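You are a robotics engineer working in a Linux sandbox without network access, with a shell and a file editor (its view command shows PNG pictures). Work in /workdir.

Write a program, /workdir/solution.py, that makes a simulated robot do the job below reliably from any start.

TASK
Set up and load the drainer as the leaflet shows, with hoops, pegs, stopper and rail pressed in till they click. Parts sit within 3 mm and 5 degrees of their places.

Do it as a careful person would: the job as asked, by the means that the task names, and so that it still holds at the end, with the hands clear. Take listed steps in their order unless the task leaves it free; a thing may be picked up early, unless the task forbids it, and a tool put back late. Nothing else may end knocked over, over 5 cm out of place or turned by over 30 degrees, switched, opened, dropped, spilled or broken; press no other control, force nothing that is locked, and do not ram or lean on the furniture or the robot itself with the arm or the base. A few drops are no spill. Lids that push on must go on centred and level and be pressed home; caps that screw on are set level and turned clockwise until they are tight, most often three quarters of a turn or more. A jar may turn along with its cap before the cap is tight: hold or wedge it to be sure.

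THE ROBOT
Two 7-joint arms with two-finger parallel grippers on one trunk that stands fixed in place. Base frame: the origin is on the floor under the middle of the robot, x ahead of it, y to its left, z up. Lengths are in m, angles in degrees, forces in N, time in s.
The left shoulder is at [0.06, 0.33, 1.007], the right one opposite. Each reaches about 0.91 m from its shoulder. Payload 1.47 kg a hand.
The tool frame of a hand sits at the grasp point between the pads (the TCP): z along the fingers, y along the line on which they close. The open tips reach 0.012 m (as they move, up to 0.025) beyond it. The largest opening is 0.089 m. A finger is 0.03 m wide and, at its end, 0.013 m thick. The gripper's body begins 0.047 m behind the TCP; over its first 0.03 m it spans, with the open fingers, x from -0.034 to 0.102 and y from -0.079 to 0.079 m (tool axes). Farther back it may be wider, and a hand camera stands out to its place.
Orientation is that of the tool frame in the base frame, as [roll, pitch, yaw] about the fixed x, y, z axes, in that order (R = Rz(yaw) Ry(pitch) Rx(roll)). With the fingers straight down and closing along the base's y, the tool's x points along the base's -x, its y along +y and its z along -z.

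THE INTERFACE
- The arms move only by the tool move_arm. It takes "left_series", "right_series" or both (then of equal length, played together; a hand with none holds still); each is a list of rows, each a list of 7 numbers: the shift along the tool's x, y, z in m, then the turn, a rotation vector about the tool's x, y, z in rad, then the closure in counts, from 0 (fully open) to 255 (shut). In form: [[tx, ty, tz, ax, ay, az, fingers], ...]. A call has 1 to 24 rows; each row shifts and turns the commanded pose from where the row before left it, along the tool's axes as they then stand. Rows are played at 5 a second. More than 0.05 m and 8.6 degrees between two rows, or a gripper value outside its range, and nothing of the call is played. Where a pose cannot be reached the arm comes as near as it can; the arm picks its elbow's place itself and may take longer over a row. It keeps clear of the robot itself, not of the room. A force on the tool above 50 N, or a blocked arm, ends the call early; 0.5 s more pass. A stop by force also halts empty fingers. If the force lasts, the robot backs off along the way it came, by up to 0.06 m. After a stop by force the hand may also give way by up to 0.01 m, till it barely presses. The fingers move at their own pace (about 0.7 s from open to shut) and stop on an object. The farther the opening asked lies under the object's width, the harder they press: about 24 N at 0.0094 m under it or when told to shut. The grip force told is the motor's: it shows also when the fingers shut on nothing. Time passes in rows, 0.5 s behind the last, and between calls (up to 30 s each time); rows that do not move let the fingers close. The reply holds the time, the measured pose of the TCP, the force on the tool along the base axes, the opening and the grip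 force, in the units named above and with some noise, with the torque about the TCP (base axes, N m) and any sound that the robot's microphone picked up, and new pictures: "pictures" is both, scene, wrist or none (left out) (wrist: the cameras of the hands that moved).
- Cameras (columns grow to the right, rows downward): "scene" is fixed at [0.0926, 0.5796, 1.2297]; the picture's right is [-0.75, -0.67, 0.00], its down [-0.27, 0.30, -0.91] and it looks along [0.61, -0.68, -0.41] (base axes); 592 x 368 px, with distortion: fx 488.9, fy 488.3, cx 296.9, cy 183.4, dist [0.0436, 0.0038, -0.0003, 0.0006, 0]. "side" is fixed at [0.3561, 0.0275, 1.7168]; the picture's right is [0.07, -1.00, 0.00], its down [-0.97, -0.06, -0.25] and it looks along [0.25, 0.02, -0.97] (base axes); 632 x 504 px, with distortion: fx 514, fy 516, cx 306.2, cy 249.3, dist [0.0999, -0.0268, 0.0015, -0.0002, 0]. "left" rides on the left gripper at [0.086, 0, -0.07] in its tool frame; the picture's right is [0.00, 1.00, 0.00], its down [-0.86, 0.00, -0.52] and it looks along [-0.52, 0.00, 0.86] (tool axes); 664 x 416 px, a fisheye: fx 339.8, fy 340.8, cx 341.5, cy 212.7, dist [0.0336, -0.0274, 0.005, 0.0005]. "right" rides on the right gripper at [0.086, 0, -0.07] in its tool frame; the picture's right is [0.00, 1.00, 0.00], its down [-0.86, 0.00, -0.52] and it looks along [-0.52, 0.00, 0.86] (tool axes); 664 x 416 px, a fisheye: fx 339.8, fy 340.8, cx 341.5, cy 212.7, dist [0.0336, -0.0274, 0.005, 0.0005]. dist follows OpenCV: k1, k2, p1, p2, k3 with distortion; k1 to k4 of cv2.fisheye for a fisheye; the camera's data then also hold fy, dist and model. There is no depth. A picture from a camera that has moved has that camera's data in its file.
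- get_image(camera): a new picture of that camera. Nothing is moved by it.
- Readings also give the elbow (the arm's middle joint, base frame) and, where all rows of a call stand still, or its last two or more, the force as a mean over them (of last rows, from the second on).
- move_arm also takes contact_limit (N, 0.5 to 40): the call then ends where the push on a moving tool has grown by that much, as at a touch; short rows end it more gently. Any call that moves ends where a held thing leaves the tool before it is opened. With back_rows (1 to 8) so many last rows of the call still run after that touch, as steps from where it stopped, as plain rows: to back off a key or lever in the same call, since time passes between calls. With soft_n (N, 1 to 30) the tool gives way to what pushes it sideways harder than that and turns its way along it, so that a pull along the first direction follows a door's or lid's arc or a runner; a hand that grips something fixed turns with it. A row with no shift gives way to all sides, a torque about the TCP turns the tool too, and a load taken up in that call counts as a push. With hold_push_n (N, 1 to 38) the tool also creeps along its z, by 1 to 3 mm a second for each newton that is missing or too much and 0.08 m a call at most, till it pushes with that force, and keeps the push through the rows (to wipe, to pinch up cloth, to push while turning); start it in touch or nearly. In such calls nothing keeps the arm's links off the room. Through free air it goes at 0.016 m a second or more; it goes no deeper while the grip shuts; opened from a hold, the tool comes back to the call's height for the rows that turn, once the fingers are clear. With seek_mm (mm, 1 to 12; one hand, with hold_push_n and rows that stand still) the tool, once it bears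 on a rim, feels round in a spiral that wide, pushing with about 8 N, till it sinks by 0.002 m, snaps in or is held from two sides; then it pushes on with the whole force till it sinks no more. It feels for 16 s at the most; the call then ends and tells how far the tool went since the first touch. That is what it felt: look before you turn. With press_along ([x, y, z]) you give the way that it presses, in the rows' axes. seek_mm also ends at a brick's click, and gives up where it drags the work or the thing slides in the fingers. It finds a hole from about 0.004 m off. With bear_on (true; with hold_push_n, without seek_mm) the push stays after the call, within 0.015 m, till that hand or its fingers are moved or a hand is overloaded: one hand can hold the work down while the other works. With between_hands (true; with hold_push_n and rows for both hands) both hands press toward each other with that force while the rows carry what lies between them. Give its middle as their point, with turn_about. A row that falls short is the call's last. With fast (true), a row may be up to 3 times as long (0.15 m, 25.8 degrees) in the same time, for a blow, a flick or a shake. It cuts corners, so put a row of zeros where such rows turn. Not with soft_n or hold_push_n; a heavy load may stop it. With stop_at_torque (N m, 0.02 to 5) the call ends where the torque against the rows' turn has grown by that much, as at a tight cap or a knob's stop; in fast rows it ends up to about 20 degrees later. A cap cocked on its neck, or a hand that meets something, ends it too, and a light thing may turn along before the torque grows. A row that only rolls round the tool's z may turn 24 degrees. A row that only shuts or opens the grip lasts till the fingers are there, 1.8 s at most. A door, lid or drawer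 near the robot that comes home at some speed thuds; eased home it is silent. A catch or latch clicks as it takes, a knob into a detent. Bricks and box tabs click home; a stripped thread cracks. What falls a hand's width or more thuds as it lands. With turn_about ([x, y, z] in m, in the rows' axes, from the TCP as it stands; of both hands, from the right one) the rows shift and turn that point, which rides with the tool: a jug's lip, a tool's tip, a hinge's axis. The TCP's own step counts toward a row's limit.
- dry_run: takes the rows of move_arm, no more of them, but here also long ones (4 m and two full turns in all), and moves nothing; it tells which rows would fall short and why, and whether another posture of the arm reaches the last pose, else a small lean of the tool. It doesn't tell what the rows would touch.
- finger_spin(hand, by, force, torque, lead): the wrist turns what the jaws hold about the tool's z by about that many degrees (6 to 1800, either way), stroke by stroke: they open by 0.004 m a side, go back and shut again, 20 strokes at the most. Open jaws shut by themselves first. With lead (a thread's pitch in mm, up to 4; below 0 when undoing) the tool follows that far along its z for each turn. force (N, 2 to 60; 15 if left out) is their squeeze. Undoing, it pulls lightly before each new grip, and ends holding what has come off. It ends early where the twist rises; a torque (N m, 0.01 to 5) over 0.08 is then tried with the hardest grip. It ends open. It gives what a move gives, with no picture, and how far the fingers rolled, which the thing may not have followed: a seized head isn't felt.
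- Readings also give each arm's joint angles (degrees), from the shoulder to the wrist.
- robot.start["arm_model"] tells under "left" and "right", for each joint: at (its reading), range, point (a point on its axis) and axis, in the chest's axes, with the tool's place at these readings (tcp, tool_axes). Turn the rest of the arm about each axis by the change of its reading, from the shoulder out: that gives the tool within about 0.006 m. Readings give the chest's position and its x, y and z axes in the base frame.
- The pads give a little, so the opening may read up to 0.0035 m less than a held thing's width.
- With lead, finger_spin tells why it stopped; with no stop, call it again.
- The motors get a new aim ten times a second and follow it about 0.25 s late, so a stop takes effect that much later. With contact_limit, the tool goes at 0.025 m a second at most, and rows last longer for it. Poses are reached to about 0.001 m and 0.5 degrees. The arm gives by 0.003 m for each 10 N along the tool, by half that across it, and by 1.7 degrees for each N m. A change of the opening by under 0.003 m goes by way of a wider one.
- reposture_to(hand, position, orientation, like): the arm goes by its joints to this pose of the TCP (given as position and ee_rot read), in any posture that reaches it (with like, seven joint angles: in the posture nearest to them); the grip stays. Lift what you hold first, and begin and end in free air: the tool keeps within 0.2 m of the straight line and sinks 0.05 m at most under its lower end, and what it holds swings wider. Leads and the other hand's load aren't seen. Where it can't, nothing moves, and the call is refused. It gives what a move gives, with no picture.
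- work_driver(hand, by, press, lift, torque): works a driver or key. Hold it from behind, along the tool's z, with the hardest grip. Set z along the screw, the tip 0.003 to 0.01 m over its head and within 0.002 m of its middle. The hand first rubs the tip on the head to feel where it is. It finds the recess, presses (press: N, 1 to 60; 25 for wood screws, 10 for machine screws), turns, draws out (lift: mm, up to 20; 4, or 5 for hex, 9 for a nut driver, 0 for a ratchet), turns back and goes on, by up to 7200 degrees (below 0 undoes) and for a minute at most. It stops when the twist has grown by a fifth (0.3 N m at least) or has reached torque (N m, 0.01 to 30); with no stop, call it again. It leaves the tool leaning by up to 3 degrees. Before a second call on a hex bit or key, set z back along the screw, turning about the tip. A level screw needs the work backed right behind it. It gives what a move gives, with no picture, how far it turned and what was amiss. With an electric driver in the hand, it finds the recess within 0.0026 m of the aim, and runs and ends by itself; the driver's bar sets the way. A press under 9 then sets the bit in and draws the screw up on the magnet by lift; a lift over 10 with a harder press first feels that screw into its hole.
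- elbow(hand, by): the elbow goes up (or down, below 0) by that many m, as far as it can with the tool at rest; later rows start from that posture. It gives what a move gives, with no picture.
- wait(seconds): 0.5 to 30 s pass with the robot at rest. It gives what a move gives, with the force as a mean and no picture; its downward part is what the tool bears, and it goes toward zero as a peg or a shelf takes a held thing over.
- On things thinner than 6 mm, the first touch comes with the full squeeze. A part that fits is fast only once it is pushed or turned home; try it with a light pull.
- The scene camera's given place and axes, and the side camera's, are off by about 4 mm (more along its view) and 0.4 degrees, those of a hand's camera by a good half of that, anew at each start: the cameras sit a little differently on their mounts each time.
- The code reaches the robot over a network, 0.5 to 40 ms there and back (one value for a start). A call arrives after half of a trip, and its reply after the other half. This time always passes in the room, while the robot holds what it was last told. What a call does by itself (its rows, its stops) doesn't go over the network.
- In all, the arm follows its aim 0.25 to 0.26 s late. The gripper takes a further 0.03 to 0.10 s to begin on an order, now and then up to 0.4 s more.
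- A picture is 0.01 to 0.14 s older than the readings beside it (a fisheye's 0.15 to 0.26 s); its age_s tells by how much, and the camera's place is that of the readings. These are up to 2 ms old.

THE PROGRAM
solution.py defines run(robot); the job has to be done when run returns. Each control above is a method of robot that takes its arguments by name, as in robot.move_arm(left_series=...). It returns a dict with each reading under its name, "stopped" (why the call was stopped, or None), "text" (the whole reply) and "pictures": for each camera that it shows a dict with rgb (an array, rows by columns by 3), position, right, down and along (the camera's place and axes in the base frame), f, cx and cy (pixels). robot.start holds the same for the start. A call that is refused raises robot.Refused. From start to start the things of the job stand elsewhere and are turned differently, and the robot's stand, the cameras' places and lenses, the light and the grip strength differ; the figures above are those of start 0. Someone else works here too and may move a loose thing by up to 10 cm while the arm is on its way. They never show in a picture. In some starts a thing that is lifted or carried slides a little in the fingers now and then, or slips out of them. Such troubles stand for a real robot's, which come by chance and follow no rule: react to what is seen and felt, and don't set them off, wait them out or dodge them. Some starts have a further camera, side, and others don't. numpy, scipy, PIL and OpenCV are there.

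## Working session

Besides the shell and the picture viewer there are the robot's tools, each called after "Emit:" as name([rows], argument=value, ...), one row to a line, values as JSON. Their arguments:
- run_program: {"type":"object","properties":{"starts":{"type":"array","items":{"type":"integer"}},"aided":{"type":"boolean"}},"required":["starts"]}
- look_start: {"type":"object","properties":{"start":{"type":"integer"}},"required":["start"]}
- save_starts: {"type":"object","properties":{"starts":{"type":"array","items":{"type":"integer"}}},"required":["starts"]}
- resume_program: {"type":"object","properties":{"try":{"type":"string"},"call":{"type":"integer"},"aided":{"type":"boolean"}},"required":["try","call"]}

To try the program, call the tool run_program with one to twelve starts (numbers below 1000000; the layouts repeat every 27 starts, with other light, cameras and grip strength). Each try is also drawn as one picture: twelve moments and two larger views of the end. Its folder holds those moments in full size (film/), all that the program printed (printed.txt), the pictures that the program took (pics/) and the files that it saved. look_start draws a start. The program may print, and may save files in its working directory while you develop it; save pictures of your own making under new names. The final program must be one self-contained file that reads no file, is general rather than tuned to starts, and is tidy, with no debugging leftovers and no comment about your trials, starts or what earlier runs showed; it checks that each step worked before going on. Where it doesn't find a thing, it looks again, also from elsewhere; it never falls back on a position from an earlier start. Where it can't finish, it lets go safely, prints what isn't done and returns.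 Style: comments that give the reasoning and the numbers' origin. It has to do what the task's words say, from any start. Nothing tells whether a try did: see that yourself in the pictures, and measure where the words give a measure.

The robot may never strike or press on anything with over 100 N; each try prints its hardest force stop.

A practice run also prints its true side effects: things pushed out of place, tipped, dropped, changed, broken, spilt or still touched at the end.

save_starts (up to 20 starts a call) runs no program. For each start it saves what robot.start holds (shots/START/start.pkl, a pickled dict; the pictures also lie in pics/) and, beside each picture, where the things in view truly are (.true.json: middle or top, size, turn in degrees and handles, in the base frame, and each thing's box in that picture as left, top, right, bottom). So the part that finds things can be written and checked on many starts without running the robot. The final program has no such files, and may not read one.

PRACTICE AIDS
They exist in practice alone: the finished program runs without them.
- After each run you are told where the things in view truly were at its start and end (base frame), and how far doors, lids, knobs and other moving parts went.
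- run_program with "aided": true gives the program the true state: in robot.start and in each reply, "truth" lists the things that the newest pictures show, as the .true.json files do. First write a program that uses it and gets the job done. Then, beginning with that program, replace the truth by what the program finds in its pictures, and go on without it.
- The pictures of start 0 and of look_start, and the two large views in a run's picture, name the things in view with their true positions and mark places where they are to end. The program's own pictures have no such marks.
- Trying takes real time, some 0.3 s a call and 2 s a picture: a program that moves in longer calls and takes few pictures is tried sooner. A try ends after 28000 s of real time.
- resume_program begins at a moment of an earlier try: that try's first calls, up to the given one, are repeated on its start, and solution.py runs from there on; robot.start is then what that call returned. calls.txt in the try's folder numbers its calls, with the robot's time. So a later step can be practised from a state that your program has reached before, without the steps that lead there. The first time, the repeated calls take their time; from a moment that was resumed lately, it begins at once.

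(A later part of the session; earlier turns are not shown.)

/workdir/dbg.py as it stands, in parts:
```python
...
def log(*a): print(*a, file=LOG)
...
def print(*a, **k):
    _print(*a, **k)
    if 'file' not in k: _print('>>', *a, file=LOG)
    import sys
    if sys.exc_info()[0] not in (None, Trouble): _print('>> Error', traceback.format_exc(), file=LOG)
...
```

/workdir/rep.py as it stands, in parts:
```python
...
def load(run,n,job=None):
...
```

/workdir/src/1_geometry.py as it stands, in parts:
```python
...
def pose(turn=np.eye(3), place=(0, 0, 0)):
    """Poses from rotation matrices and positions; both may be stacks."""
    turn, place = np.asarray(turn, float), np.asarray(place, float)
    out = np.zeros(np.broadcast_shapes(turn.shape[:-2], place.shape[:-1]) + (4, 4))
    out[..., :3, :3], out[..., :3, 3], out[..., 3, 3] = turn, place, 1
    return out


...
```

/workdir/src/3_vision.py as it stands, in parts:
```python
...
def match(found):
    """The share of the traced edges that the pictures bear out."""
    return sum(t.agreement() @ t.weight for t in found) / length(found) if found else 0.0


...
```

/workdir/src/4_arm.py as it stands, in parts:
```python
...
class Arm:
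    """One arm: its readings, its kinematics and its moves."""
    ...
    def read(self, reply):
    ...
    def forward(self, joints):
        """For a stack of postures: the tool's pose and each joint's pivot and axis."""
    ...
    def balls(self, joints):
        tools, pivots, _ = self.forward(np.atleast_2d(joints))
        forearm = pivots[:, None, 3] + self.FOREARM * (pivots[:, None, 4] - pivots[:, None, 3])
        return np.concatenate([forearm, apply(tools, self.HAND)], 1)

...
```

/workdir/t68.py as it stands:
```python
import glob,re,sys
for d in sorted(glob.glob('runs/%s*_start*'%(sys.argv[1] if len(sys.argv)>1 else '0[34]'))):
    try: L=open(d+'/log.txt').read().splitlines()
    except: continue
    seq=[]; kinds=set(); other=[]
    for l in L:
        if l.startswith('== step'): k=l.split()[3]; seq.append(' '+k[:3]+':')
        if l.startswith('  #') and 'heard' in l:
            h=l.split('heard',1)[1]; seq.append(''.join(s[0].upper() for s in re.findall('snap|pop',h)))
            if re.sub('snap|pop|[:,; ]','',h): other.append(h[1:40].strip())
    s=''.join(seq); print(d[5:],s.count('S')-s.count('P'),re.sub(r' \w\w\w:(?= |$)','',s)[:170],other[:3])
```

```bash
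cd /workdir; python3 t68.py 051; grep -n "== step 10" runs/051_start86/log.txt | head -3; awk '/== step 10/{c++} c>=1&&c<=2' runs/051_start86/log.txt | cut -c1-230 | head -50
```

```text
051_start86 7  hoo:S hoo:S hoo:S peg:S peg:S sto:S rai:S div:P rai:S []
051_start89 7  hoo:S hoo:S hoo:S peg:S peg:S sto:S rai:S []
051_start90 7  hoo:S hoo:S hoo:SPS peg:S peg:S sto:S rai:S []
051_start93 7  hoo:S hoo:S hoo:S peg:S peg:S sto:S rai:S []
051_start95 7  hoo:S hoo:S hoo:S peg:S peg:S sto:S rai:S div:P rai:S []
051_start96 7  hoo:S hoo:S hoo:S peg:S peg:S sto:S rai:S []
454:== step 10 saucer call 296 t614
471:== step 10 saucer call 309 t646
489:== step 10 saucer call 323 t675
== step 10 saucer call 296 t614
   fetch saucer left cost 0.2 w5+12 z[ 0.25  0.28 -0.93] x[ 0.97 -0.    0.26]
  #297 t618 l n9  p[694.  192.8 944.7] e[ 0.9 -0.3  1.6] a[ 0.1  0.1 -0.2] F[ 0  0 -1] w12.0  
  #298 t619 l n2  p[694.  192.7 944.7] e[ 0.9 -0.4  1.6] a[ 0.2  0.1 -0.2] F[1 0 1] w16.5  
  #299 t619 l n1  p[694.  192.8 944.7] e[ 0.9 -0.3  1.6] a[ 0.2  0.1 -0.2] F[0 1 0] w16.5  
      fit saucer match 0.91 tint 0.58 n[22] moved [0.7 0.4 0. ] 0.6deg err[ 0.3 -1.   0.8] tilt 89.2/89 cpu 0.1
  #300 t622 l n10 c3.0 p[694.2 194.2 898.6] e[0.3 1.4 0.5] a[-0.1  0.1 -0.2] F[1 0 0] w16.5  
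  #301 t624 l n5 c3.0 p[698.9 199.3 878.5] e[-0.2  0.4 -0.2] a[-0.1  0.1 -0.2] F[ 0 -1  0] w16.5  
  #302 t624 l n1 c3.0 p[700.3 200.7 874.8] e[ 0.2  0.7 -0.2] a[ 0.5 -0.1  0.3] F[0 0 0] w16.5  
  #303 t625 l n1 c3.0 p[700.2 200.6 875.1] e[0.1 0.6 0.1] a[0.3 0.  0.2] F[-1  0  1] w16.5  
  #304 t626 l n2  p[700.1 199.9 874.9] e[ 0.  -0.1 -0.1] a[ 0.1  0.  -0.2] F[ 0 -1  1] w5.1  
  #305 t627 l n3  p[700.6 199.7 887.4] e[ 0.5 -0.3  0.5] a[ 0.2  0.  -0.2] F[-1  0 -1] w5.1  
  #306 t631 r n16  p[ 418.8 -416.6 1054. ] e[-1.2  3.4  4. ] a[-0.3  0.2  0.1] F[ 0  0 -1] w88.7  
  #307 t636 l n18  p[667.3 -13.6 969.2] e[ 0.3 -0.3 -0.1] a[-0.2  0.1 -0.1] F[ 0  1 -2] w5.1  
  #308 t640 r reposture_to n0  p[ 419.6 -419.9 1173.3]  F[ 0 -1 -1] w88.7  
  #309 t646 r n24  p[ 590.4   59.9 1220.9] e[-33.5   0.7  47.9] a[-0.1  0.3  0. ] F[0 0 0] w88.7  
>> saucer: the right arm did not get where it was sent
== step 10 saucer call 309 t646
  #310 t648 l n5  p[667.2 -13.5 970.2] e[ 0.2 -0.2  0.9] a[-0.1  0.1 -0.1] F[ 0  1 -2] w5.1  
  #311 t650 r n6  p[ 590.4   59.8 1219.5] e[-33.4   0.4  45.4] a[-0.   0.3  0. ] F[1 0 0] w88.7  
>> saucer: the right arm did not get where it was sent
  #312 t652 r n3  p[ 590.3   59.9 1219.6] e[12.  34.4 12.2] a[0. 0. 0.] F[0 0 0] w88.7  
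  #313 t655 r reposture_to n0  p[ 419.3 -420.5 1050.2]  F[0 0 0] w88.7  
  #314 t659 l n16  p[701.3 198.2 959.4] e[ 1.4 -1.   1. ] a[-0.1  0.1 -0.1] F[ 0  0 -1] w5.1  
  #315 t664 r n21  p[720.1  20.9 969.7] e[-0.8  0.   2.8] a[0.1 0.  0.1] F[0 0 0] w88.7  
   watch [-0.   -0.3   0.05] cpu 0.5
  #316 t665 l n1  p[701.3 197.6 960.1] e[ 1.4 -1.6  1.7] a[-0.1  0.  -0.2] F[ 0  0 -1] w5.1  
      fit saucer match 0.91 tint 0.19 n[27, 21] moved [-0.3  0.4 -0.8] 0.4deg err[ 0.4 -0.3 -0.7] tilt 90.1/90 cpu 0.3
  #317 t666 l n3 c3.0 p[699.9 199.5 946.5] e[-0.4  0.5 -0.7] a[0.1 0.1 0.1] F[ 0  0 -1] w5.1  
  #318 t667 l n1 c3.0 p[699.7 199.3 947. ] e[-0.6  0.4 -0.2] a[0.1 0.  0.1] F[ 0  1 -1] w5.1  
  #319 t668 l n1 c3.0 p[699.8 199.3 947. ] e[-0.5  0.3 -0.3] a[0.1 0.  0.1] F[ 0 -1 -1] w5.1  
  #320 t671 l n14 c3.0 p[700.3 199.3 879.4] e[ 0.1  0.3 -0.8] a[0.1 0.1 0.1] F[1 0 0] w5.1  
  #321 t672 l n11 c2.5 p[700.8 198.9 874.9]  F[ 0  0 -1] w5.1 TOUCH5 
  #322 t674 l n2  p[700.8 198.9 875. ] e[0.  0.  0.1] a[0. 0. 0.] F[ 0 -1  0] w12.1  
  #323 t675 l n5  p[693.  192.3 944. ] e[-1.7  0.9  1. ] a[-0.   0.1  0. ] F[ 0  0 -1] w12.1  
```

```bash
cd /workdir; awk '/== step 10/{c++} c>=1' runs/051_start89/log.txt | cut -c1-200 | grep -v "^      fit" | head -90
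```

```text
== step 10 saucer call 281 t615
   fetch saucer left cost 0.2 w5+12 z[ 0.25  0.28 -0.93] x[0.97 0.   0.26]
  #282 t620 r n17  p[ 420.8 -421.5 1051. ] e[ 0.8 -1.5  1. ] a[0.2 0.1 0.2] F[0 0 0] w12.7  
  #283 t624 l n15  p[692.  193.1 941.9] e[-1.2 -0.2 -1.2] a[-0.3 -0.2  0.2] F[ 0  0 -1] w16.9  
  #284 t624 l n1  p[691.9 193.1 942. ] e[-1.3 -0.2 -1.1] a[-0.3 -0.2  0.2] F[-1  1  1] w16.9  
  #285 t627 l n10 c3.0 p[692.  193.4 897.2] e[-2.  -0.1 -0.8] a[-0.3  0.3  0.1] F[0 0 0] w16.9  
  #286 t629 l n5 c3.0 p[698.1 199.4 877. ] e[-1.  -0.2 -1.6] a[0.1 0.  0.1] F[0 0 0] w16.9  
  #287 t630 l n1 c3.0 p[699.8 200.9 875.2] e[-0.3  0.1  0.3] a[0.1 0.  0.1] F[0 0 0] w16.9  
  #288 t631 l n2  p[699.4 200.4 874.5] e[-0.7 -0.4 -0.4] a[-0.1  0.   0.1] F[0 0 0] w5.3  
  #289 t632 l n3  p[698.8 200.8 886.2] e[-1.3  0.1 -0.7] a[-0.1  0.   0.1] F[ 0  0 -1] w5.3  
  #290 t636 l n19  p[667.6 -12.  968.7] e[-1.2  0.2 -0.4] a[-0.1  0.1  0.1] F[ 0 -1 -1] w5.3  
  #291 t641 r reposture_to n0  p[ 419.8 -419.7 1176. ]  F[ 0  0 -1] w12.7  
  #292 t646 r n24  p[ 595.2   59.9 1223.8] e[-32.6   0.1  48. ] a[-0.   0.1  0.2] F[0 0 0] w12.7  
>> saucer: the right arm did not get where it was sent
== step 10 saucer call 292 t646
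  #293 t648 l n5  p[668.2 -12.2 970. ] e[-0.6  0.   0.9] a[-0.1 -0.   0.1] F[ 0  1 -1] w5.3  
  #294 t650 r n6  p[ 595.2   59.9 1223.5] e[-33.3   0.3  46.3] a[-0.   0.1  0.2] F[0 0 0] w12.7  
>> saucer: the right arm did not get where it was sent
  #295 t652 r n3  p[ 594.5   59.  1223.3] e[11.8 33.4 12.2] a[0. 0. 0.] F[ 0 -1  0] w12.7  
  #296 t654 r reposture_to n0  p[ 419.7 -420.5 1050.1]  F[0 0 0] w12.7  
  #297 t659 l n16  p[696.7 199.4 956.9] e[-2.6  0.1 -1.4] a[-0.2  0.   0.1] F[ 1 -1 -1] w5.3  
  #298 t664 r n21  p[712.3  20.3 962.8] e[-1.6  0.5 -1. ] a[-0.  -0.2 -0.1] F[0 0 0] w12.7  
   watch [-0.   -0.3   0.05] cpu 0.5
  #299 t665 l n1  p[696.7 199.2 956.9] e[-2.6 -0.1 -1.4] a[-0.2  0.   0.1] F[ 0  0 -1] w5.3  
  #300 t667 l n3 c3.0 p[700.2 197.7 946.1] e[ 0.1 -0.8 -0.7] a[-0.2 -0.2 -0.2] F[ 0  0 -1] w5.3  
  #301 t668 l n1 c3.0 p[700.7 198.2 946.3] e[ 0.7 -0.2 -0.5] a[-0.   0.2  0.1] F[ 0 -1 -1] w5.3  
  #302 t668 l n1 c3.0 p[700.5 198.5 947.3] e[0.5 0.1 0.5] a[-0.   0.1  0.1] F[ 0  0 -1] w5.3  
  #303 t672 l n14 c3.0 p[700.4 198.7 880.8] e[0.4 0.3 1. ] a[-0.   0.1  0. ] F[ 0 -1 -1] w5.3  
  #304 t674 l n11 c2.5 p[700.3 199.2 874.8]  F[-1  1  0] w5.3 TOUCH7 
  #305 t675 l n2  p[700.4 199.1 874.8] e[ 0.1 -0.1  0. ] a[0. 0. 0.] F[0 0 0] w12.1  
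  #306 t676 l n5  p[692.6 191.5 942.5] e[-1.7  0.2 -0.3] a[-0.1 -0.  -0. ] F[-1  0  0] w12.1  
== step 10 saucer call 306 t676
   fetch saucer left cost 0.2 w5+12 z[ 0.24  0.3  -0.92] x[0.97 0.   0.25]
  #307 t681 r n22  p[ 418.2 -416.9 1048.2] e[-1.8  3.1 -1.8] a[-0.1 -0.2 -0. ] F[0 0 0] w12.7  
  #308 t683 l n5  p[694.4 192.  942.6] e[-0.7 -0.4 -0.3] a[-0.1 -0.3 -0.3] F[0 0 0] w12.1  
  #309 t684 l n2  p[694.4 192.4 942.8] e[-0.7  0.  -0.1] a[ 0.2  0.1 -0.2] F[0 0 0] w16.9  
  #310 t684 l n1  p[694.4 192.4 942.8] e[-0.7  0.  -0.1] a[ 0.2  0.1 -0.2] F[0 0 0] w16.9  
  #311 t687 l n10 c3.0 p[695.6 192.2 898. ] e[ 0.4 -0.6  0. ] a[ 0.1 -0.2 -0.1] F[0 0 0] w16.9  
  #312 t689 l n5 c3.0 p[699.3 199.5 879.3] e[-0.9  0.3  0.7] a[ 0.1 -0.2 -0. ] F[0 1 0] w16.9  
  #313 t690 l n1 c3.0 p[701.6 200.5 875.3] e[0.5 0.1 0.4] a[ 0.1 -0.2 -0. ] F[0 0 1] w16.9  
  #314 t691 l n2  p[701.3 199.8 875. ] e[ 0.2 -0.6  0.1] a[ 0.  -0.2 -0.1] F[-1  0  0] w5.0  
  #315 t692 l n3  p[701.3 200.2 886.7] e[ 0.2 -0.2 -0.2] a[ 0.  -0.1 -0. ] F[-1 -1 -2] w5.0  
  #316 t696 l n18  p[669.8 -11.5 969.5] e[ 0.4  1.  -0.5] a[-0.1 -0.1 -0.2] F[-2  0 -1] w5.0  
  #317 t700 r reposture_to n0  p[ 420.  -419.9 1176. ]  F[0 0 0] w12.7  
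  #318 t707 r n24  p[ 596.3   59.6 1223.8] e[-33.3  -0.8  47.8] a[-0.2  0.  -0.1] F[0 0 1] w12.7  
>> saucer: the right arm did not get where it was sent
== step 10 saucer call 318 t707
  #319 t708 l n5  p[670.1 -12.  968.9] e[ 0.6  0.5 -1. ] a[-0.1 -0.  -0.1] F[ 0 -1 -1] w5.0  
  #320 t711 r n6  p[ 597.9   60.  1220.8] e[-32.    0.   45.5] a[-0.2  0.  -0.1] F[-1  0  1] w12.7  
>> saucer: the right arm did not get where it was sent
  #321 t713 r n3  p[ 597.8   60.  1221. ] e[12.6 34.3 12.4] a[ 0.1 -0.1  0. ] F[0 0 0] w12.7  
  #322 t716 r reposture_to n0  p[ 421.  -419.7 1050.6]  F[1 0 1] w12.7  
  #323 t720 l n16  p[699.6 199.8 958.4] e[-0.6  0.6 -0.6] a[-0.1  0.   0.1] F[ 0  0 -1] w5.0  
  #324 t725 r n21  p[717.1  21.7 965.1] e[1.1 1.2 0.4] a[0.3 0.1 0.1] F[ 0 -1 -1] w12.7  
   watch [ 0.   -0.29  0.05] cpu 0.6
  #325 t726 l n1  p[699.2 199.8 957.8] e[-1.   0.6 -1.2] a[-0.1  0.  -0. ] F[ 1  0 -1] w5.0  
  #326 t728 l n3 c3.0 p[700.4 197.6 947.6] e[-0.9 -0.7  0.2] a[-0.2  0.2  0. ] F[-1  1  0] w5.0  
  #327 t728 l n1 c3.0 p[701.2 197.8 947.4] e[-0.1 -0.5 -0. ] a[ 0.2 -0.  -0.1] F[ 1 -1 -1] w5.0  
  #328 t732 l n14 c3.0 p[702.3 197.9 880.3] e[ 1.  -0.4 -0.1] a[ 0.3 -0.  -0.1] F[ 0  0 -1] w5.0  
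  #329 t733 l n11 c2.5 p[702.2 198.1 875.7]  F[-1  0 -1] w5.0 TOUCH6 
  #330 t735 l n2  p[701.8 198.2 875.7] e[-0.4  0.1  0. ] a[0. 0. 0.] F[0 0 1] w12.0  
  #331 t736 l n5  p[695.7 191.3 943.7] e[0.1 1.  0.1] a[-0.1  0.  -0. ] F[0 0 0] w12.0  
== step 10 saucer call 331 t736
   fetch saucer left cost 0.2 w5+12 z[ 0.23  0.31 -0.92] x[ 0.97 -0.    0.24]
  #332 t741 r n22  p[ 421.4 -419.4 1049.4] e[ 1.4  0.6 -0.6] a[0.3 0.  0.2] F[ 0 -1  0] w12.7  
  #333 t743 l n5  p[696.2 191.8 942.8] e[ 0.4  0.2 -0.5] a[-0.1  0.1 -0.1] F[-1  0  0] w12.0  
  #334 t744 l n2  p[696.2 191.8 942.8] e[ 0.4  0.2 -0.5] a[-0.1  0.1 -0.1] F[ 0  0 -1] w16.7  
  #335 t745 l n1  p[696.2 191.8 942.8] e[ 0.4  0.2 -0.5] a[-0.1  0.1 -0.1] F[1 0 0] w16.7  
  #336 t747 l n9 c3.0 p[696.4 193.4 898.1] e[ 0.8  0.4 -0.3] a[-0.3 -0.   0.1] F[ 0 -1  1] w16.7  
  #337 t749 l n5 c3.0 p[701.1 199.2 878.8] e[ 0.6 -0.  -0.1] a[-0.3 -0.   0.1] F[-1  0  0] w16.7  
  #338 t750 l n1 c3.0 p[701.6 200.6 874.6] e[ 0.2  0.1 -0.6] a[-0.3 -0.   0.1] F[0 1 0] w16.7  
  #339 t751 l n2  p[701.6 199.7 874.6] e[ 0.2 -0.8 -0.6] a[-0.2 -0.   0.1] F[1 1 0] w5.4  
  #340 t752 l n3  p[701.6 200.5 886.7] e[ 0.2  0.  -0.5] a[-0.3 -0.   0.1] F[-1  0 -1] w5.4  
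  #341 t756 l n18  p[669.2 -10.6 968.7] e[-0.5  1.6 -0.7] a[ 0.  -0.1  0. ] F[ 0  0 -1] w5.4  
  #342 t760 r reposture_to n0  p[ 420.  -419.6 1175.4]  F[-1  0  0] w12.7  
  #343 t767 r n24  p[ 596.    59.6 1222.8] e[-32.8  -1.6  47. ] a[-0.  -0.  -0.2] F[-1  0 -1] w12.7  
>> saucer: the right arm did not get where it was sent
== step 10 saucer call 343 t767
  #344 t768 l n5  p[668.5 -11.7 968.8] e[-1.2  0.5 -0.6] a[ 0.  -0.1 -0.1] F[ 0  0 -2] w5.4  
  #345 t771 r n6  p[ 596.7   59.4 1221. ] e[-31.4  -0.6  45.1] a[-0.  -0.  -0.2] F[-1  0  0] w12.7  
>> saucer: the right arm did not get where it was sent
  #346 t773 r n3  p[ 596.8   59.2 1220.7] e[12.7 34.  11.9] a[0. 0. 0.] F[ 0  0 -1] w12.7  
  #347 t775 r reposture_to n0  p[ 419.2 -420.4 1049.6]  F[0 0 0] w12.7  
  #348 t779 l n16  p[698.6 200.9 957.3] e[-1.5  1.5 -1. ] a[ 0.  -0.2 -0.1] F[-2  0 -1] w5.4  
  #349 t784 r n21  p[716.8  22.3 964.8] e[1.6 0.9 0.5] a[ 0.2 -0.1  0.1] F[ 0 -1  0] w12.7  
   watch [ 0.   -0.29  0.05] cpu 0.6
  #350 t785 l n1  p[699.4 200.7 957.3] e[-0.7  1.3 -1. ] a[ 0.  -0.2 -0.1] F[ 1  1 -1] w5.4  
  #351 t786 l n3 c3.0 p[701.5 198.3 946.5] e[ 0.5 -0.2 -0.5] a[-0.3 -0.2  0.2] F[ 0  0 -2] w5.4  
  #352 t788 l n14 c3.0 p[702.4 197.3 937.9]  F[1 0 0] w5.4 TOUCH4 
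  #353 t789 l n2  p[701.1 196.8 938. ] e[-1.3 -0.5  0.1] a[ 0.3  0.4 -0. ] F[0 0 1] w12.9  
```

```bash
cd /workdir; grep -n "^30[89]\|^31[01]" runs/051_start86/calls.txt | cut -c1-400; ls runs/051_start86 | grep -v look | head -40; cat rep.py | head -50; cat > t70.py <<'EOF'
from sim import *
import re
def arms(run,n):
    st=pickle.load(open(f'runs/{run}/start.pkl','rb')); S=pickle.load(open(f'runs/{run}/state{n:03d}.pkl','rb'))
    r=types.SimpleNamespace(start=st); A=[Arm(r,h,lambda r:0) for h in('left','right')]
    for a,d in zip(A,S['arms']): a.joints=d['joints']; a.pose=d['pose']
    return A
def seg(a):
    t,p,_=a.forward(a.joints); return np.array([p[1],p[3],p[4],p[5],p[6],t[:3,3]])
if __name__=='__main__':
  for d in sorted(glob.glob('runs/0[345]*_start*')):
    try: L=open(d+'/log.txt').read().splitlines()
    except: continue
    seen=set()
    for i,l in enumerate(L):
        if 'did not get where' in l and L[i+1].startswith('== step'):
            n=int(L[i+1].split()[5]); A=arms(d[5:],n); key=tuple(A[1].pose[:3,3].round(1))
            if key in seen: continue
            seen.add(key)
            B=[a.balls(a.joints)[0] for a in A]; D=np.linalg.norm(B[0][:,None]-B[1],axis=-1)-Arm.RADII[:,None]-Arm.RADII
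            print(d[5:],L[i-1][:120]); print('   ball',D.min().round(3),np.unravel_index(D.argmin(),D.shape),np.degrees(A[0].joints).round(),np.degrees(A[1].joints).round())
            P=[np.concatenate([np.linspace(s[k],s[k+1],10) for k in range(5)]) for s in map(seg,A)]; E=np.linalg.norm(P[0][:,None]-P[1],axis=-1); print('   axis',E.min().round(3),np.unravel_index(E.argmin(),E.shape))
EOF
python3 t70.py
```

```text
308:308 640.0 s reposture_to
309:309 646.3 s move_arm
310:310 647.9 s move_arm
311:311 650.4 s move_arm
calls.txt
film
film.png
log.txt
pics
printed.txt
solution.py
start.pkl
state022.pkl
state052.pkl
state087.pkl
state108.pkl
state132.pkl
state156.pkl
state176.pkl
state198.pkl
state226.pkl
state256.pkl
state272.pkl
state296.pkl
state309.pkl
state323.pkl
state335.pkl
state349.pkl
state364.pkl
state376.pkl
state389.pkl
from dev import *
np.set_printoptions(precision=2,suppress=True,linewidth=220)
KINDS = {k.name: k for k in (TRAY, PARTS_BOARD, SURROUNDINGS, HOOPS, PEGS, STOPPERS, RAILS, CUPS, DIVIDERS, SAUCERS, GLASSES)}
_d=open('/workdir/dbg.py').read(); exec(_d[_d.index('def restore'):_d.index('def wrap')])
class R0:
    class Refused(Exception): pass
def load(run,n,job=None):
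    run=glob.glob('/workdir/runs/'+run+'*')[0] if not os.path.isdir('/workdir/runs/'+run) else '/workdir/runs/'+run
    if job is None:
        r=R0(); r.start=pickle.load(open(run+'/start.pkl','rb')); job=Job(r)
    f=run+'/look%03d.pkl'%n
    if not os.path.exists(f):
        restore(job,pickle.load(open(run+'/state%03d.pkl'%n,'rb'))); return job,[],None
    d=pickle.load(open(f,'rb')); restore(job,d['state'])
    V=[]
    for side,png in d['views']:
        rgb=cv2.imdecode(png,1); v=View(rgb,job.arms[side=='right'],job.hands()); v.rgb=rgb; V.append(v)
    return job,V,d['truth']
def looks(run): return sorted(int(f.split('look')[-1][:-4]) for f in glob.glob('/workdir/runs/'+run+'/look*.pkl'))
def overlay(view,found,k=2,gain=1.0,crop=None):
    im=cv2.resize(np.clip(view.rgb*gain,0,255).astype(np.uint8),None,fx=k,fy=k,interpolation=cv2.INTER_CUBIC)
    for t in found:
        if t.view is not view: continue
        for p,a in zip(t.pixels,t.agreement()):
            q=np.round((p+0.5)*k-0.5).astype(int); cv2.circle(im,tuple(q),1 if k>=2 else 0,(0,255,0) if a>0.5 else (255,0,255),-1)
    if crop is not None:
        c=np.clip(view.project(crop[0]).astype(int),crop[1],(664-crop[1],416-crop[1])); im=im[(c[1]-crop[1])*k:(c[1]+crop[1])*k,(c[0]-crop[1])*k:(c[0]+crop[1])*k]
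    return im
def truly(thing,truth):
    T=[t for t in true_things(truth or []) if t.kind is thing.kind]
    return min(T,key=lambda t:np.linalg.norm(t.middle-thing.middle)) if T else None
if __name__=='__main__':
    ims=[]
    for a in sys.argv[2:]:
        j,V,tr=load(sys.argv[1],int(a))
        F=traces([t for t in j.things if t is not j.board],V,j.things)
        ims+=[overlay(v,F,1 if len(sys.argv)>4 else 2) for v in V]
    save('a.png',tile(ims,3 if len(sys.argv)>4 else 2))
def views_of(run,ns,last=None):
    job,_,_=load(run,last or ns[-1]); mounts=[a.mount for a in job.arms]; V=[]
    for n in ns:
        _,v,tr=load(run,n,job); V+=v
    load(run,last or ns[-1],job)
    return job,V
def survey_of(run):
    L=looks(run); job,V=views_of(run,L[:8],L[8]); return job,V
046_start62   #356 t679 r n24  p[ 608.6   59.  1200.3] e[-15.9  -1.7  21.7] a[0.1 0.2 0. ] F[0 0 0] w44.0  
   ball 0.044 (np.int64(3), np.int64(7)) [ 57.  46. -27.  64. -23.  68.  48.] [ 28.  22.  18.  62. -24.  70.  -4.]
   axis 0.166 (np.int64(34), np.int64(49))
046_start69   #333 t586 l n18  p[ 490.8  334.4 1022.7]  F[-1  1  2] w20.8 stopped in row 14 (right hand): the held thing left the to
   ball 0.46 (np.int64(9), np.int64(4)) [  3. -24. -10. 139.  20.  46.  -1.] [ 10.  28.  -3. 110.   3.  42. 154.]
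   axis 0.604 (np.int64(49), np.int64(32))
051_start86   #309 t646 r n24  p[ 590.4   59.9 1220.9] e[-33.5   0.7  47.9] a[-0.1  0.3  0. ] F[0 0 0] w88.7  
   ball 0.033 (np.int64(3), np.int64(7)) [ 44.  45.  -4.  61. -39.  74.  55.] [ 30.  21.  17.  61. -24.  73.  -4.]
   axis 0.162 (np.int64(18), np.int64(48))
051_start89   #292 t646 r n24  p[ 595.2   59.9 1223.8] e[-32.6   0.1  48. ] a[-0.   0.1  0.2] F[0 0 0] w12.7  
   ball 0.034 (np.int64(3), np.int64(7)) [ 42.  44.  -0.  62. -42.  74.  56.] [ 32.  22.  15.  58. -23.  74.  -5.]
   axis 0.163 (np.int64(18), np.int64(48))
```

View /workdir/runs/051_start89/film.png

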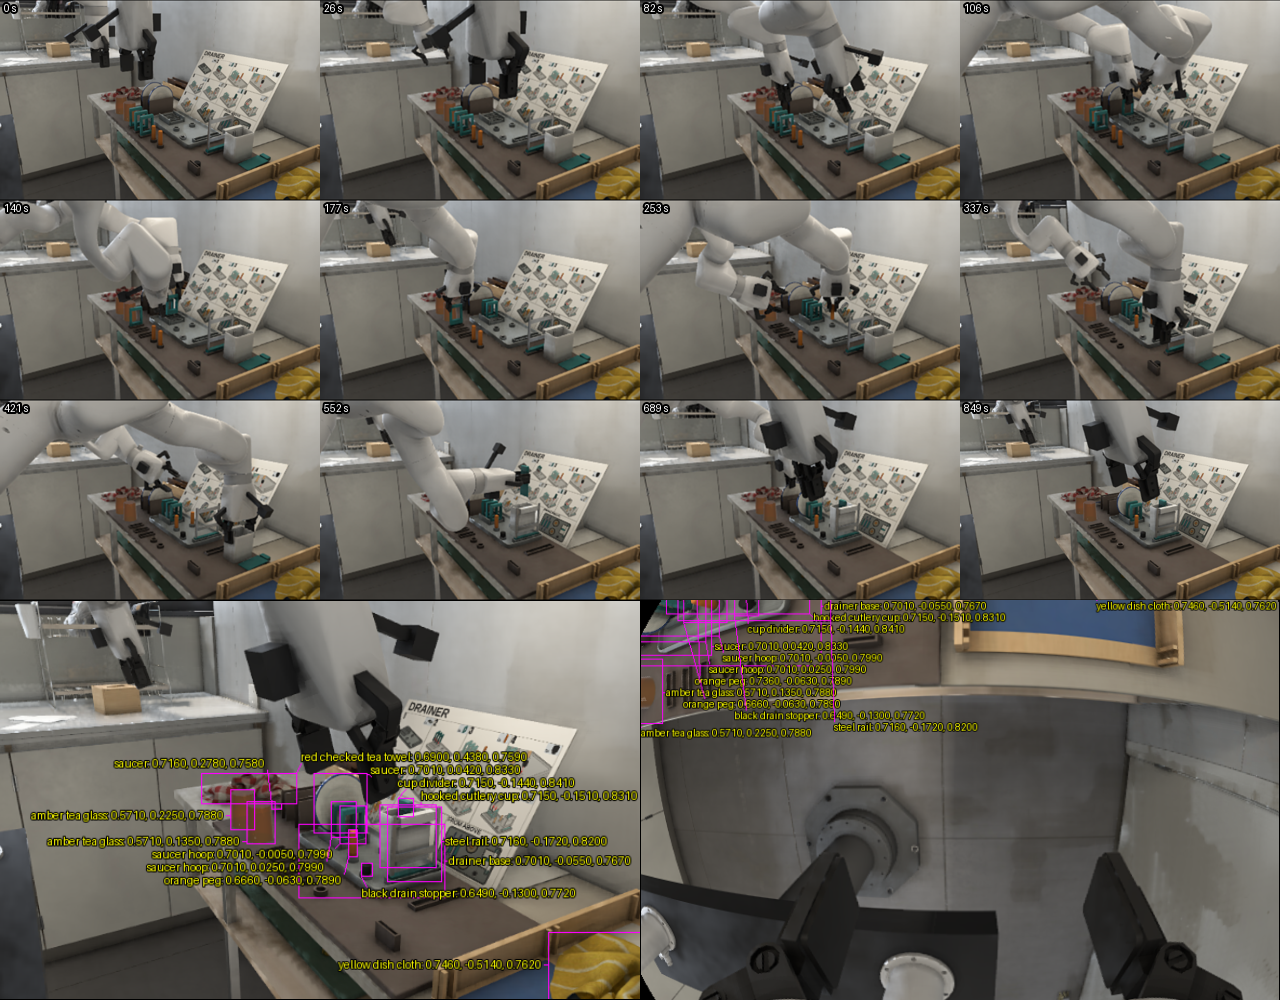

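```bash
cd /workdir; awk '/#352 /{c++} c>=1' runs/051_start89/log.txt | cut -c1-200 | head -60; echo; grep -n "left the" -B14 -A3 runs/051_start89/log.txt | cut -c1-200 | head -40
```

```text
  #352 t788 l n14 c3.0 p[702.4 197.3 937.9]  F[1 0 0] w5.4 TOUCH4 
  #353 t789 l n2  p[701.1 196.8 938. ] e[-1.3 -0.5  0.1] a[ 0.3  0.4 -0. ] F[0 0 1] w12.9  
  #354 t791 l n5  p[ 693.5  189.2 1005.9] e[-1.5  0.2 -0. ] a[ 0.2  0.4 -0.4] F[0 0 1] w12.9  
== step 10 saucer call 354 t791
   fetch saucer left cost 0.2 w5+12 z[ 0.23  0.3  -0.92] x[0.97 0.   0.24]
  #355 t792 l n5  p[ 694.3  190.  1005.2] e[-0.8 -0.1 -0.8] a[ 0.3  0.5 -0.3] F[0 1 0] w12.9  
  #356 t793 l n2  p[ 694.3  190.  1005.2] e[-0.8 -0.1 -0.8] a[ 0.3  0.5 -0.3] F[ 0 -1 -1] w16.7  
  #357 t794 l n1  p[ 694.3  190.  1005.2] e[-0.8 -0.1 -0.8] a[ 0.3  0.5 -0.3] F[0 0 0] w16.7  
      fit saucer match 0.63 tint 0.00 n[29] moved [ 1.7 -4.5 -0.3] 3.0deg err[  2.  -78.9 118.3] tilt 91.8/21 cpu 0.2
>> saucer: the saucer has shifted
== step 10 saucer call 357 t794
   fetch saucer left cost 0.2 w5+12 z[ 0.22  0.34 -0.91] x[0.97 0.04 0.25]
  #358 t796 l n5  p[ 696.4  182.5 1005.1] e[-1.   0.4 -0.1] a[ 0.3 -0.1 -0.3] F[0 1 0] w16.7  
  #359 t797 l n1  p[ 696.3  182.6 1005.2] e[-1.1  0.5  0. ] a[ 0.3 -0.1 -0.3] F[0 0 0] w16.7  
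      fit saucer match 0.55 tint 0.00 n[30] moved [-0.2 -0.6 -0. ] 1.0deg err[  1.8 -79.5 118.2] tilt 91.9/21 cpu 0.2
  #360 t800 l n10 c3.0 p[695.8 182.2 959.5] e[-1.1  0.6 -0.6] a[ 0.4  0.3 -0.3] F[0 0 0] w16.7  
  #361 t801 l n5 c3.0 p[700.3 189.2 940.9] e[-1.3  0.4 -0.1] a[ 0.3  0.3 -0.3] F[0 0 0] w16.7  
  #362 t802 l n1 c3.0 p[702.3 190.6 937.5] e[-0.2  0.5  0.2] a[ 0.3  0.2 -0.3] F[1 0 1] w16.7  
  #363 t803 l n2  p[702.4 190.5 937.4] e[-0.1  0.4  0.1] a[0.3 0.3 0.2] F[0 0 0] w0.0  
  #364 t804 l n2  p[702.3 190.5 937.5] e[-0.2  0.4  0.2] a[ 0.3  0.3 -0.3] F[0 0 0] w16.7  
  #365 t806 l n5  p[ 695.4  182.6 1004.4] e[-1.3  0.7 -0.9] a[ 0. -0.  0.] F[0 0 0] w16.7  
  #366 t807 l n2  p[ 696.   183.2 1005.5] e[-0.7  1.3  0.2] a[ 0. -0.  0.] F[0 0 0] w88.8  
  #367 t809 r n2  p[716.6  22.1 964.4] e[1.4 0.7 0.1] a[ 0.2 -0.1  0.1] F[-1  2  0] w88.8  
  #368 t813 l n8  p[730.3 196.7 922.9] e[ 0.7  1.3 -1.1] a[-0.1  0.1 -0.2] F[0 0 0] w88.8  
  #369 t814 l n1  p[730.3 196.6 923. ] e[ 0.7  1.2 -1. ] a[ 0.   0.1 -0.1] F[-1  1  0] w88.8  
  #370 t819 l n10  p[640.9 218.  901. ] e[-0.7  1.2  0. ] a[ 0.2  0.1 -0. ] F[ 0  0 -1] w88.8  
  #371 t820 l n1  p[641.  217.6 900.9] e[-0.6  0.8 -0.1] a[ 0.2  0.1 -0.1] F[0 0 1] w88.8  
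  #372 t825 l n11  p[ 419.6  418.2 1051.7] e[-0.4 -1.8  1.7] a[ 0.2  0.1 -0.1] F[-1  0  0] w88.8  
  #373 t828 l reposture_to n0  p[ 419.9  420.5 1049.9]  F[-1  0  0] w88.8  
  #374 t831 r n15  p[668.8 134.8 896.2] e[1.6 0.6 2. ] a[ 0.  -0.2  0.1] F[0 0 0] w88.8  
  #375 t832 r n1  p[667.9 134.3 895.2] e[0.7 0.1 1. ] a[ 0.1 -0.   0.1] F[0 0 0] w88.8  
   admit saucer [0.41 0.41 0.39 0.39 0.39] [715.8 284.1 764. ] err[-0.2  6.1  6. ] tilt 158.3/21
>> saucer: the hand did not close well on the saucer
  #376 t844 l n5  p[ 420.   420.2 1049.8] e[ 0.   0.2 -0.2] a[ 0.2 -0.  -0. ] F[0 0 0] w88.8  
  #377 t849 r n21  p[ 420.6 -420.2 1047.7] e[ 0.6 -0.2 -2.3] a[ 0.2  0.1 -0. ] F[0 0 0] w88.8  
>> Not done: saucer, glass, glass
cpu 181

326-      fit cup match 0.74 tint 0.47 n[30, 50] moved [-0.4  0.3 -0.8] 0.3deg err[-0.2 -0.3 -0.7] tilt 1.4/1 cpu 0.2
327-   locate cup True 1.1 mm 1.4 deg
328-== step 8 divider call 211 t455
329-   plan divider 7.5 cpu 4
330-   fetch divider right cost 7.5 w37+12 z[-0.01 -0.   -1.  ] x[ 1.    0.02 -0.01]
331-  #212 t490 r n18  p[ 750.  -345.5  847.9] e[ 2.3  0.8 -0.5] a[-0.1  0.   0.2] F[ 0  0 -1] w49.1  
332-  #213 t490 r n1  p[ 749.9 -345.6  849.1] e[2.2 0.7 0.7] a[-0.1 -0.2  0.2] F[ 0 -1 -1] w49.1  
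333-      fit divider match 0.93 tint 0.96 n[18] moved [-0.1  0.1 -0.1] 0.5deg err[ 0.5 -0.1  0.7] tilt 87.3/87 cpu 0.1
334-  #214 t493 r n10 c3.0 p[ 747.4 -346.6  803.6] e[ 0.2 -0.4  0.3] a[-0.1  0.4  0.1] F[1 0 0] w49.1  
335-  #215 t495 r n5 c3.0 p[ 747.5 -346.   782.4] e[0.4 0.2 0.1] a[-0.1  0.3  0.1] F[0 0 1] w49.1  
336-  #216 t495 r n1 c3.0 p[ 747.4 -346.2  778.6] e[ 0.3 -0.   0.2] a[ 0.  -0.4  0.1] F[ 0  0 -1] w49.1  
337-  #217 t496 r n1 c3.0 p[ 747.4 -346.4  776.1] e[ 0.3 -0.2 -0.3] a[ 0.  -0.3  0.1] F[0 0 0] w49.1  
338-  #218 t497 r n2  p[ 747.6 -345.8  777.1] e[0.5 0.4 0.7] a[ 0.1 -0.4  0.1] F[-1  0  3] w36.7  
339-  #219 t499 r n3  p[ 747.7 -345.9  789.2] e[0.7 0.3 0.8] a[ 0.  -0.2 -0. ] F[1 0 0] w36.7  
340:  #220 t501 r n8  p[ 651.2 -315.1  804.8]  F[ 0 -1 -1] w0.1 stopped in row 8 (right hand): the held thing left the tool; the commanded pose is now the measured one 
341:>> divider: the divider has left the right hand
342-  #221 t502 r n2  p[ 652.  -316.   854.3] e[ 0.8 -0.9 -0.5] a[0. 0. 0.] F[0 0 0] w0.1  
343-  #222 t504 l n2  p[ 530.  -136.4  942.9] e[ 0.7  0.7 -0.4] a[-0.2  0.  -0.1] F[0 0 0] w88.5  
344-  #223 t505 r n2  p[ 652.1 -315.8  854.2] e[ 0.9 -0.7 -0.6] a[0. 0. 0.] F[0 0 0] w88.8  
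```

```bash
cd /workdir; grep -n ">> cup" -B14 -A3 runs/051_start93/log.txt | cut -c1-200; echo;  grep -n ">> glass" -B42 -A4 runs/051_start93/log.txt | cut -c1-180; tail -5 runs/051_start86/log.txt | cut -c1-200
```

```text
291-  #188 t377 r n1  p[ 644.5 -263.5  906.5] e[-1.  -0.4 -0.6] a[-0.1  0.2  0.2] F[0 1 0] w69.0  
292-      fit cup match 0.87 tint 0.53 n[52] moved [ 0.9  0.1 -0.3] 0.6deg err[ 0.8 -0.3 -1.2] tilt 0.4/0 cpu 0.2
293-  #189 t380 r n10 c3.0 p[ 646.2 -264.8  861.8] e[-0.5 -1.5 -0. ] a[0.1 0.  0.1] F[ 0 -1  0] w69.0  
294-  #190 t381 r n5 c3.0 p[ 645.7 -264.8  858.8]  F[-1  0  1] w69.0 TOUCH3 
295-  #191 t383 r n5  p[ 654.3 -261.3  927.7] e[0.7 0.4 0.4] a[ 0.   0.1 -0. ] F[0 1 0] w69.0  
296-  #192 t384 l n2  p[649.4  45.1 945.8] e[-0.4  1.9  0.9] a[-0.  -0.  -0.2] F[0 0 0] w88.3  
297-  #193 t385 r n2  p[ 654.2 -261.3  928. ] e[0.6 0.4 0.7] a[ 0.   0.1 -0. ] F[0 0 0] w88.8  
298-  #194 t389 r n8  p[ 675.5 -224.5  906.9] e[-0.9  1.2 -0.3] a[-0.   0.4 -0.2] F[0 0 0] w88.8  
299-  #195 t390 r n1  p[ 675.5 -224.8  906.9] e[-0.9  0.9 -0.3] a[-0.   0.4 -0.3] F[0 0 0] w88.8  
300-  #196 t396 r n17  p[ 668.1 -353.1  885. ] e[-0.3 -0.4 -0.4] a[-0.1  0.2 -0.1] F[0 1 0] w88.8  
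301-  #197 t396 r n1  p[ 668.1 -352.9  885. ] e[-0.3 -0.2 -0.4] a[-0.1  0.2 -0.1] F[0 1 1] w88.8  
302-  #198 t402 r n17  p[ 555.9 -347.6  862.5] e[-0.7  0.   1. ] a[-0.3  0.3 -0.1] F[-1  0  0] w88.8  
303-  #199 t403 r n1  p[ 556.  -347.7  862.4] e[-0.6 -0.1  0.9] a[-0.3  0.3 -0.1] F[0 0 0] w88.8  
304-   admit cup [0.65 0.46 0.   0.   0.  ] [ 693.8 -275.8  794.7] err[-0.2  0.2 -1.3] tilt 0.6/0
305:>> cup: the hand met something on its way to the cup
306-== step 7 cup call 199 t403
307-   fetch cup right cost 2.1 w57+12 z[-0.16 -0.06 -0.98] x[ 0.89  0.41 -0.18]
308-  #200 t416 r n24  p[ 683.1 -283.1  902.8] e[ 0.7 -0.3  0.2] a[ 0.   0.4 -0.1] F[0 0 0] w68.7  

500-   fetch glass right cost 0.5 w49+12 z[ 0.36  0.35 -0.86] x[0.61 0.61 0.5 ]
501-  #323 t657 l n24  p[ 469.2  291.8 1007.2] e[ 0.8 -0.1 -0.8] a[-0.4 -0.1 -0.3] F[-1  0  0] w11.9  
502-  #324 t661 l n14  p[ 421.2  421.1 1049.2] e[ 1.2  1.1 -0.7] a[-0.3  0.3 -0.1] F[0 1 0] w11.9  
503-  #325 t664 r n15  p[557.7 264.7 895.5] e[-0.3  2.1  2.5] a[0.2 0.3 0. ] F[-1  0 -1] w54.9  
504-  #326 t666 r n2  p[557.7 264.7 895.4] e[-0.3  2.1  2.4] a[0.2 0.3 0. ] F[0 1 0] w60.9  
505-  #327 t666 r n1  p[557.7 264.7 895.4] e[-0.3  2.1  2.4] a[0.2 0.3 0. ] F[0 0 0] w60.9  
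506-      fit glass match 0.82 tint 0.92 n[11] moved [ 1.1 -0.  -0.3] 0.3deg err[ 0.8  0.2 -0.1] tilt 0.2/180 cpu 0.1
507-  #328 t669 r n10 c3.0 p[559.7 262.8 849.8] e[0.4 0.2 2. ] a[0.1 0.  0.1] F[ 0 -1  0] w60.9  
508-  #329 t670 r n5 c3.0 p[566.8 270.8 831.8] e[0.  0.7 2.2] a[0.1 0.  0.1] F[-1  0  0] w60.9  
509-  #330 t671 r n1 c3.0 p[568.1 271.6 826.9] e[-0.1  0.2  0.7] a[0.1 0.  0.1] F[-1  0  1] w60.9  
510-  #331 t672 r n2  p[567.7 271.9 827. ] e[-0.5  0.5  0.8] a[0.1 0.  0.1] F[0 0 0] w49.6  
511-  #332 t674 r n3  p[568.3 271.1 839.1] e[ 0.1 -0.3  0.9] a[0.1 0.  0.1] F[ 0  0 -1] w49.6  
512-  #333 t679 r n22  p[661.2 -13.5 911. ] e[-0.4  1.1  0.1] a[ 0.1 -0.1 -0. ] F[ 0 -1 -1] w49.6  
513-  #334 t686 l n24  p[592.4 164.7 972.4] e[ 1.4  0.3 -1. ] a[ 0.   0.4 -0.3] F[0 0 0] w11.9  
514-  #335 t687 l n3  p[599.1 154.1 968.6] e[ 0.3  1.4 -1.4] a[-0.2  0.  -0.1] F[0 0 1] w11.9  
515-   watch [-0.14  0.25  0.11] cpu 1.5
516-  #336 t688 l n1  p[599.  154.1 968.7] e[ 0.2  1.4 -1.3] a[-0.2  0.  -0.1] F[0 0 0] w11.9  
517-      fit glass match 0.70 tint 0.68 n[11, 15] moved [-0.6 -0.2 -0.2] 0.7deg err[ 0.4  0.5 -0.6] tilt 0.7/180 cpu 0.8
518-      fit base match 0.73 tint 0.62 n[87, 39] moved [ 0.  -0.3 -0.1] 0.2deg err[ 0.6 -0.5  0.9] tilt 0.0/0 cpu 0.4
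519-  #337 t690 r n3 c3.0 p[660.5 -14.9 900.6] e[-0.8 -0.2  0. ] a[ 0.2 -0.2 -0. ] F[ 0  0 -1] w49.6  
520-  #338 t691 r n2 c3.0 p[661.5 -15.  890.2] e[ 0.1 -0.2 -0.9] a[ 0.2 -0.2 -0. ] F[ 0  0 -1] w49.6  
521-  #339 t692 r n2 c3.0 p[661.2 -15.6 881.8] e[-0.1 -0.8  0. ] a[ 0.2 -0.2 -0. ] F[1 0 0] w49.6  
522-  #340 t693 r n2 c3.0 p[661.5 -15.2 872.1] e[ 0.2 -0.4 -0.3] a[ 0.2 -0.2 -0. ] F[0 1 0] w49.6  
523-  #341 t694 r n2 c3.0 p[661.4 -14.8 862.9] e[ 0.1 -0.1 -0.1] a[ 0.2 -0.2 -0. ] F[ 0 -1  0] w49.6  
524-  #342 t695 r n2 c3.0 p[661.6 -15.5 853.6] e[ 0.3 -0.8 -0. ] a[ 0.2 -0.2 -0. ] F[ 1  0 -1] w49.6  
525-   aim glass True [ 0.5  0.5 18. ]
526-  #343 t700 r n23 c2 p[660.8 -15.3 835.9]  F[0 0 1] w49.6 TOUCH21 
527-   land glass True [ 0.3 -0.3  0.3]
528-  #344 t701 r n2  p[660.7 -16.1 835.7] e[-0.1 -0.8 -0.2] a[0. 0. 0.] F[ 0  0 -1] w56.5  
529-  #345 t702 r n5  p[647.2 -19.7 899.9] e[-0.4 -0.  -1.8] a[-0.   0.1  0. ] F[0 0 0] w56.5  
530-  #346 t703 l n1  p[599.  154.1 968.7] e[ 0.2  1.4 -1.3] a[-0.2  0.  -0.1] F[-1  0  0] w11.9  
531-      fit base match 0.74 tint 0.71 n[83, 58] moved [ 0.3 -0.2 -0. ] 0.1deg err[ 0.9 -0.6  0.9] tilt 0.0/0 cpu 0.5
532-      fit glass match 0.83 tint 0.78 n[9, 10] moved [ 2.5 -0.2 -0.5] 0.2deg err[ 1.2 -0.6  0.2] tilt 0.2/180 cpu 0.2
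533-   locate glass False 2.6 mm 0.2 deg
534-  #347 t706 l n2  p[599.1 154.  968.7] e[ 0.3  1.3 -1.3] a[-0.2  0.  -0.1] F[ 0 -1  0] w88.5  
535-  #348 t707 r n2  p[647.6 -19.8 900.2] e[-0.  -0.1 -1.5] a[-0.   0.1  0. ] F[-1 -1 -1] w88.8  
536-  #349 t716 r n14  p[621.  -75.8 893.2] e[ 2.2  0.8 -0.8] a[-0.1  0.2 -0.3] F[ 1  0 -1] w88.8  
537-  #350 t716 r n1  p[620.5 -75.7 893.7] e[ 1.7  0.9 -0.3] a[-0.1  0.2 -0.2] F[-1  0  0] w88.8  
538-  #351 t722 l n1  p[599.1 154.1 968.7] e[ 0.3  1.4 -1.3] a[-0.2  0.  -0.1] F[-1  0 -1] w88.5  
539-      fit glass match 0.79 tint 0.81 n[9, 10, 15, 9] moved [ 2.4 -0.3 -0.9] 0.2deg err[ 1.1 -0.7 -0.2] tilt 0.2/180 cpu 0.3
540-   locate glass False 2.6 mm 0.2 deg
541-      fit glass match 0.83 tint 0.80 n[9, 10, 15, 9] moved [ 0.2  0.2 -0.5] 0.6deg err[ 1.3 -0.5 -0.6] tilt 0.8/180 cpu 0.1
542:>> glass: the glass does not sit in its place
543-== step 12 glass call 351 t722
544-   plan glass 0.4 cpu 5
545-   fetch glass right cost 0.4 w49+12 z[ 0.01  0.01 -1.  ] x[-0.71  0.71  0.  ]
546-  #352 t733 l n24  p[ 420.3  422.5 1047.8] e[ 0.3  2.5 -2.2] a[-0.4  0.1  0.1] F[-1  0 -1] w88.5  
  #402 t855 l n5  p[693.8 192.2 942. ] e[-0.   1.1  0.7] a[0. 0. 0.] F[0 0 0] w12.1  
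  #403 t859 l n14  p[ 418.5  417.9 1047.9] e[-1.5 -2.1 -2.1] a[0.1 0.1 0.2] F[-1  1  0] w12.1  
  #404 t864 r n23  p[ 415.2 -419.9 1048.7] e[-4.8  0.1 -1.3] a[0.4 0.  0.1] F[0 0 1] w88.7  
>> Not done: saucer, glass, glass
cpu 116
```

```bash
cd /workdir; for d in runs/0[2-5]*_start*; do [ -f $d/log.txt ] && { s=$(grep -h "^>>" $d/log.txt | grep "left the\|not where\|met some\|shifted\|close well\|made out" | cut -c4-70 | uniq | head -4 | tr '\n' '|'); [ -n "$s" ] && echo "${d:5} $s"; }; done; cat > t71.py <<'EOF'
import glob,re,collections,numpy as np
G=collections.defaultdict(list)
for f in glob.glob('runs/0[345]*_start*/log.txt'):
    for l in open(f):
        m=re.match(r'\s+fit (\w+) match ([\d.]+) tint ([\d.]+) n\[(.*?)\].*err\[(.*?)\]',l)
        if m:
            e=np.linalg.norm([float(x) for x in m[5].split()]); G[m[1]].append((float(m[2]),float(m[3]),e,sum(eval('['+m[4]+']')),f[5:17]))
for k,v in G.items():
    g=np.array([x[:4] for x in v if x[2]<4]); print(k,len(g),'tint pct',np.percentile(g[:,1],[0,0.5,2,10,50]).round(2),'match',np.percentile(g[:,0],[0,1,10,50]).round(2),'BAD',[(x[0],x[1],round(x[2]),x[3],x[4]) for x in v if x[2]>=6][:8])
EOF
python3 t71.py
```

```text
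029_start10 stopper: the hand met something on its way to the stopper|
029_start14 cup: the cup has shifted|
029_start5 cup: the cup has shifted|
029_start7 cup: the cup has left the right hand|cup: the cup has shifted|cup: the cup was not where it had been|
031_start10 rail: the rail has shifted|
031_start5 rail: the rail was not where it had been|
033_start10 the cup has shifted|
033_start18 the rail has shifted|
033_start37 the cup has shifted|
035_start10 the cup has shifted|
036_start12 hoop: the hoop has shifted|
036_start19 rail: the divider was not where it had been|rail: the rail has shifted|
036_start22 divider: the hand met something on its way to the divider|rail: the divider was not where it had been|rail: the rail was not where it had been|
036_start9 rail: the divider was not where it had been|rail: the rail has shifted|
040_start3 cup: the hand met something on its way to the cup|cup: the cup was not where it had been|
040_start7 cup: the fingers did not close well on the cup|cup: the cup was not where it had been|
041_start58 rail: the rail has shifted|
041_start67 stopper: the fingers did not close well on the stopper|stopper: the stopper was not where it had been|cup: the cup has left the right hand|
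041_start69 saucer: the hand met something on its way to the saucer|saucer: the fingers did not close well on the saucer|saucer: the saucer has shifted|saucer: the fingers did not close well on the saucer|
044_start3 cup: the cup has left the right hand|
046_start69 divider: the divider has left the right hand|
051_start89 divider: the divider has left the right hand|saucer: the saucer has shifted|saucer: the hand did not close well on the saucer|
051_start93 cup: the hand met something on its way to the cup|
peg 206 tint pct [0.4  0.43 0.46 0.5  0.68] match [0.61 0.65 0.75 0.83] BAD []
base 990 tint pct [0.   0.   0.   0.38 0.66] match [0.61 0.65 0.72 0.78] BAD []
hoop 358 tint pct [0.   0.51 0.6  0.66 0.78] match [0.59 0.66 0.75 0.82] BAD [(0.56, 0.8, 8, 45, '039_start56/'), (0.69, 0.8, 7, 44, '039_start56/')]
stopper 79 tint pct [0.07 0.07 0.08 0.15 0.47] match [0.52 0.53 0.59 0.78] BAD []
rail 376 tint pct [0.   0.   0.   0.   0.11] match [0.58 0.6  0.66 0.73] BAD [(0.75, 0.71, 8, 34, '046_start77/'), (0.73, 0.0, 7, 60, '033_start18/'), (0.59, 0.0, 7, 36, '033_start18/')]
cup 332 tint pct [0.13 0.14 0.23 0.33 0.49] match [0.54 0.56 0.66 0.77] BAD []
divider 193 tint pct [0.16 0.22 0.32 0.38 0.6 ] match [0.55 0.58 0.7  0.83] BAD [(0.66, 0.85, 296, 16, '036_start9/l')]
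saucer 219 tint pct [0.08 0.08 0.12 0.16 0.28] match [0.69 0.72 0.78 0.85] BAD [(0.63, 0.0, 142, 29, '051_start89/'), (0.55, 0.0, 142, 30, '051_start89/'), (0.68, 0.32, 11, 29, '041_start69/'), (0.82, 0.26, 8, 26, '041_start69/'), (0.72, 0.32, 7, 30, '041_start69/'), (0.81, 0.23, 7, 25, '041_start69/'), (0.71, 0.23, 7, 30, '041_start69/'), (0.66, 0.27, 6, 25, '041_start69/')]
glass 143 tint pct [0.41 0.44 0.46 0.56 0.7 ] match [0.63 0.64 0.73 0.79] BAD []
```

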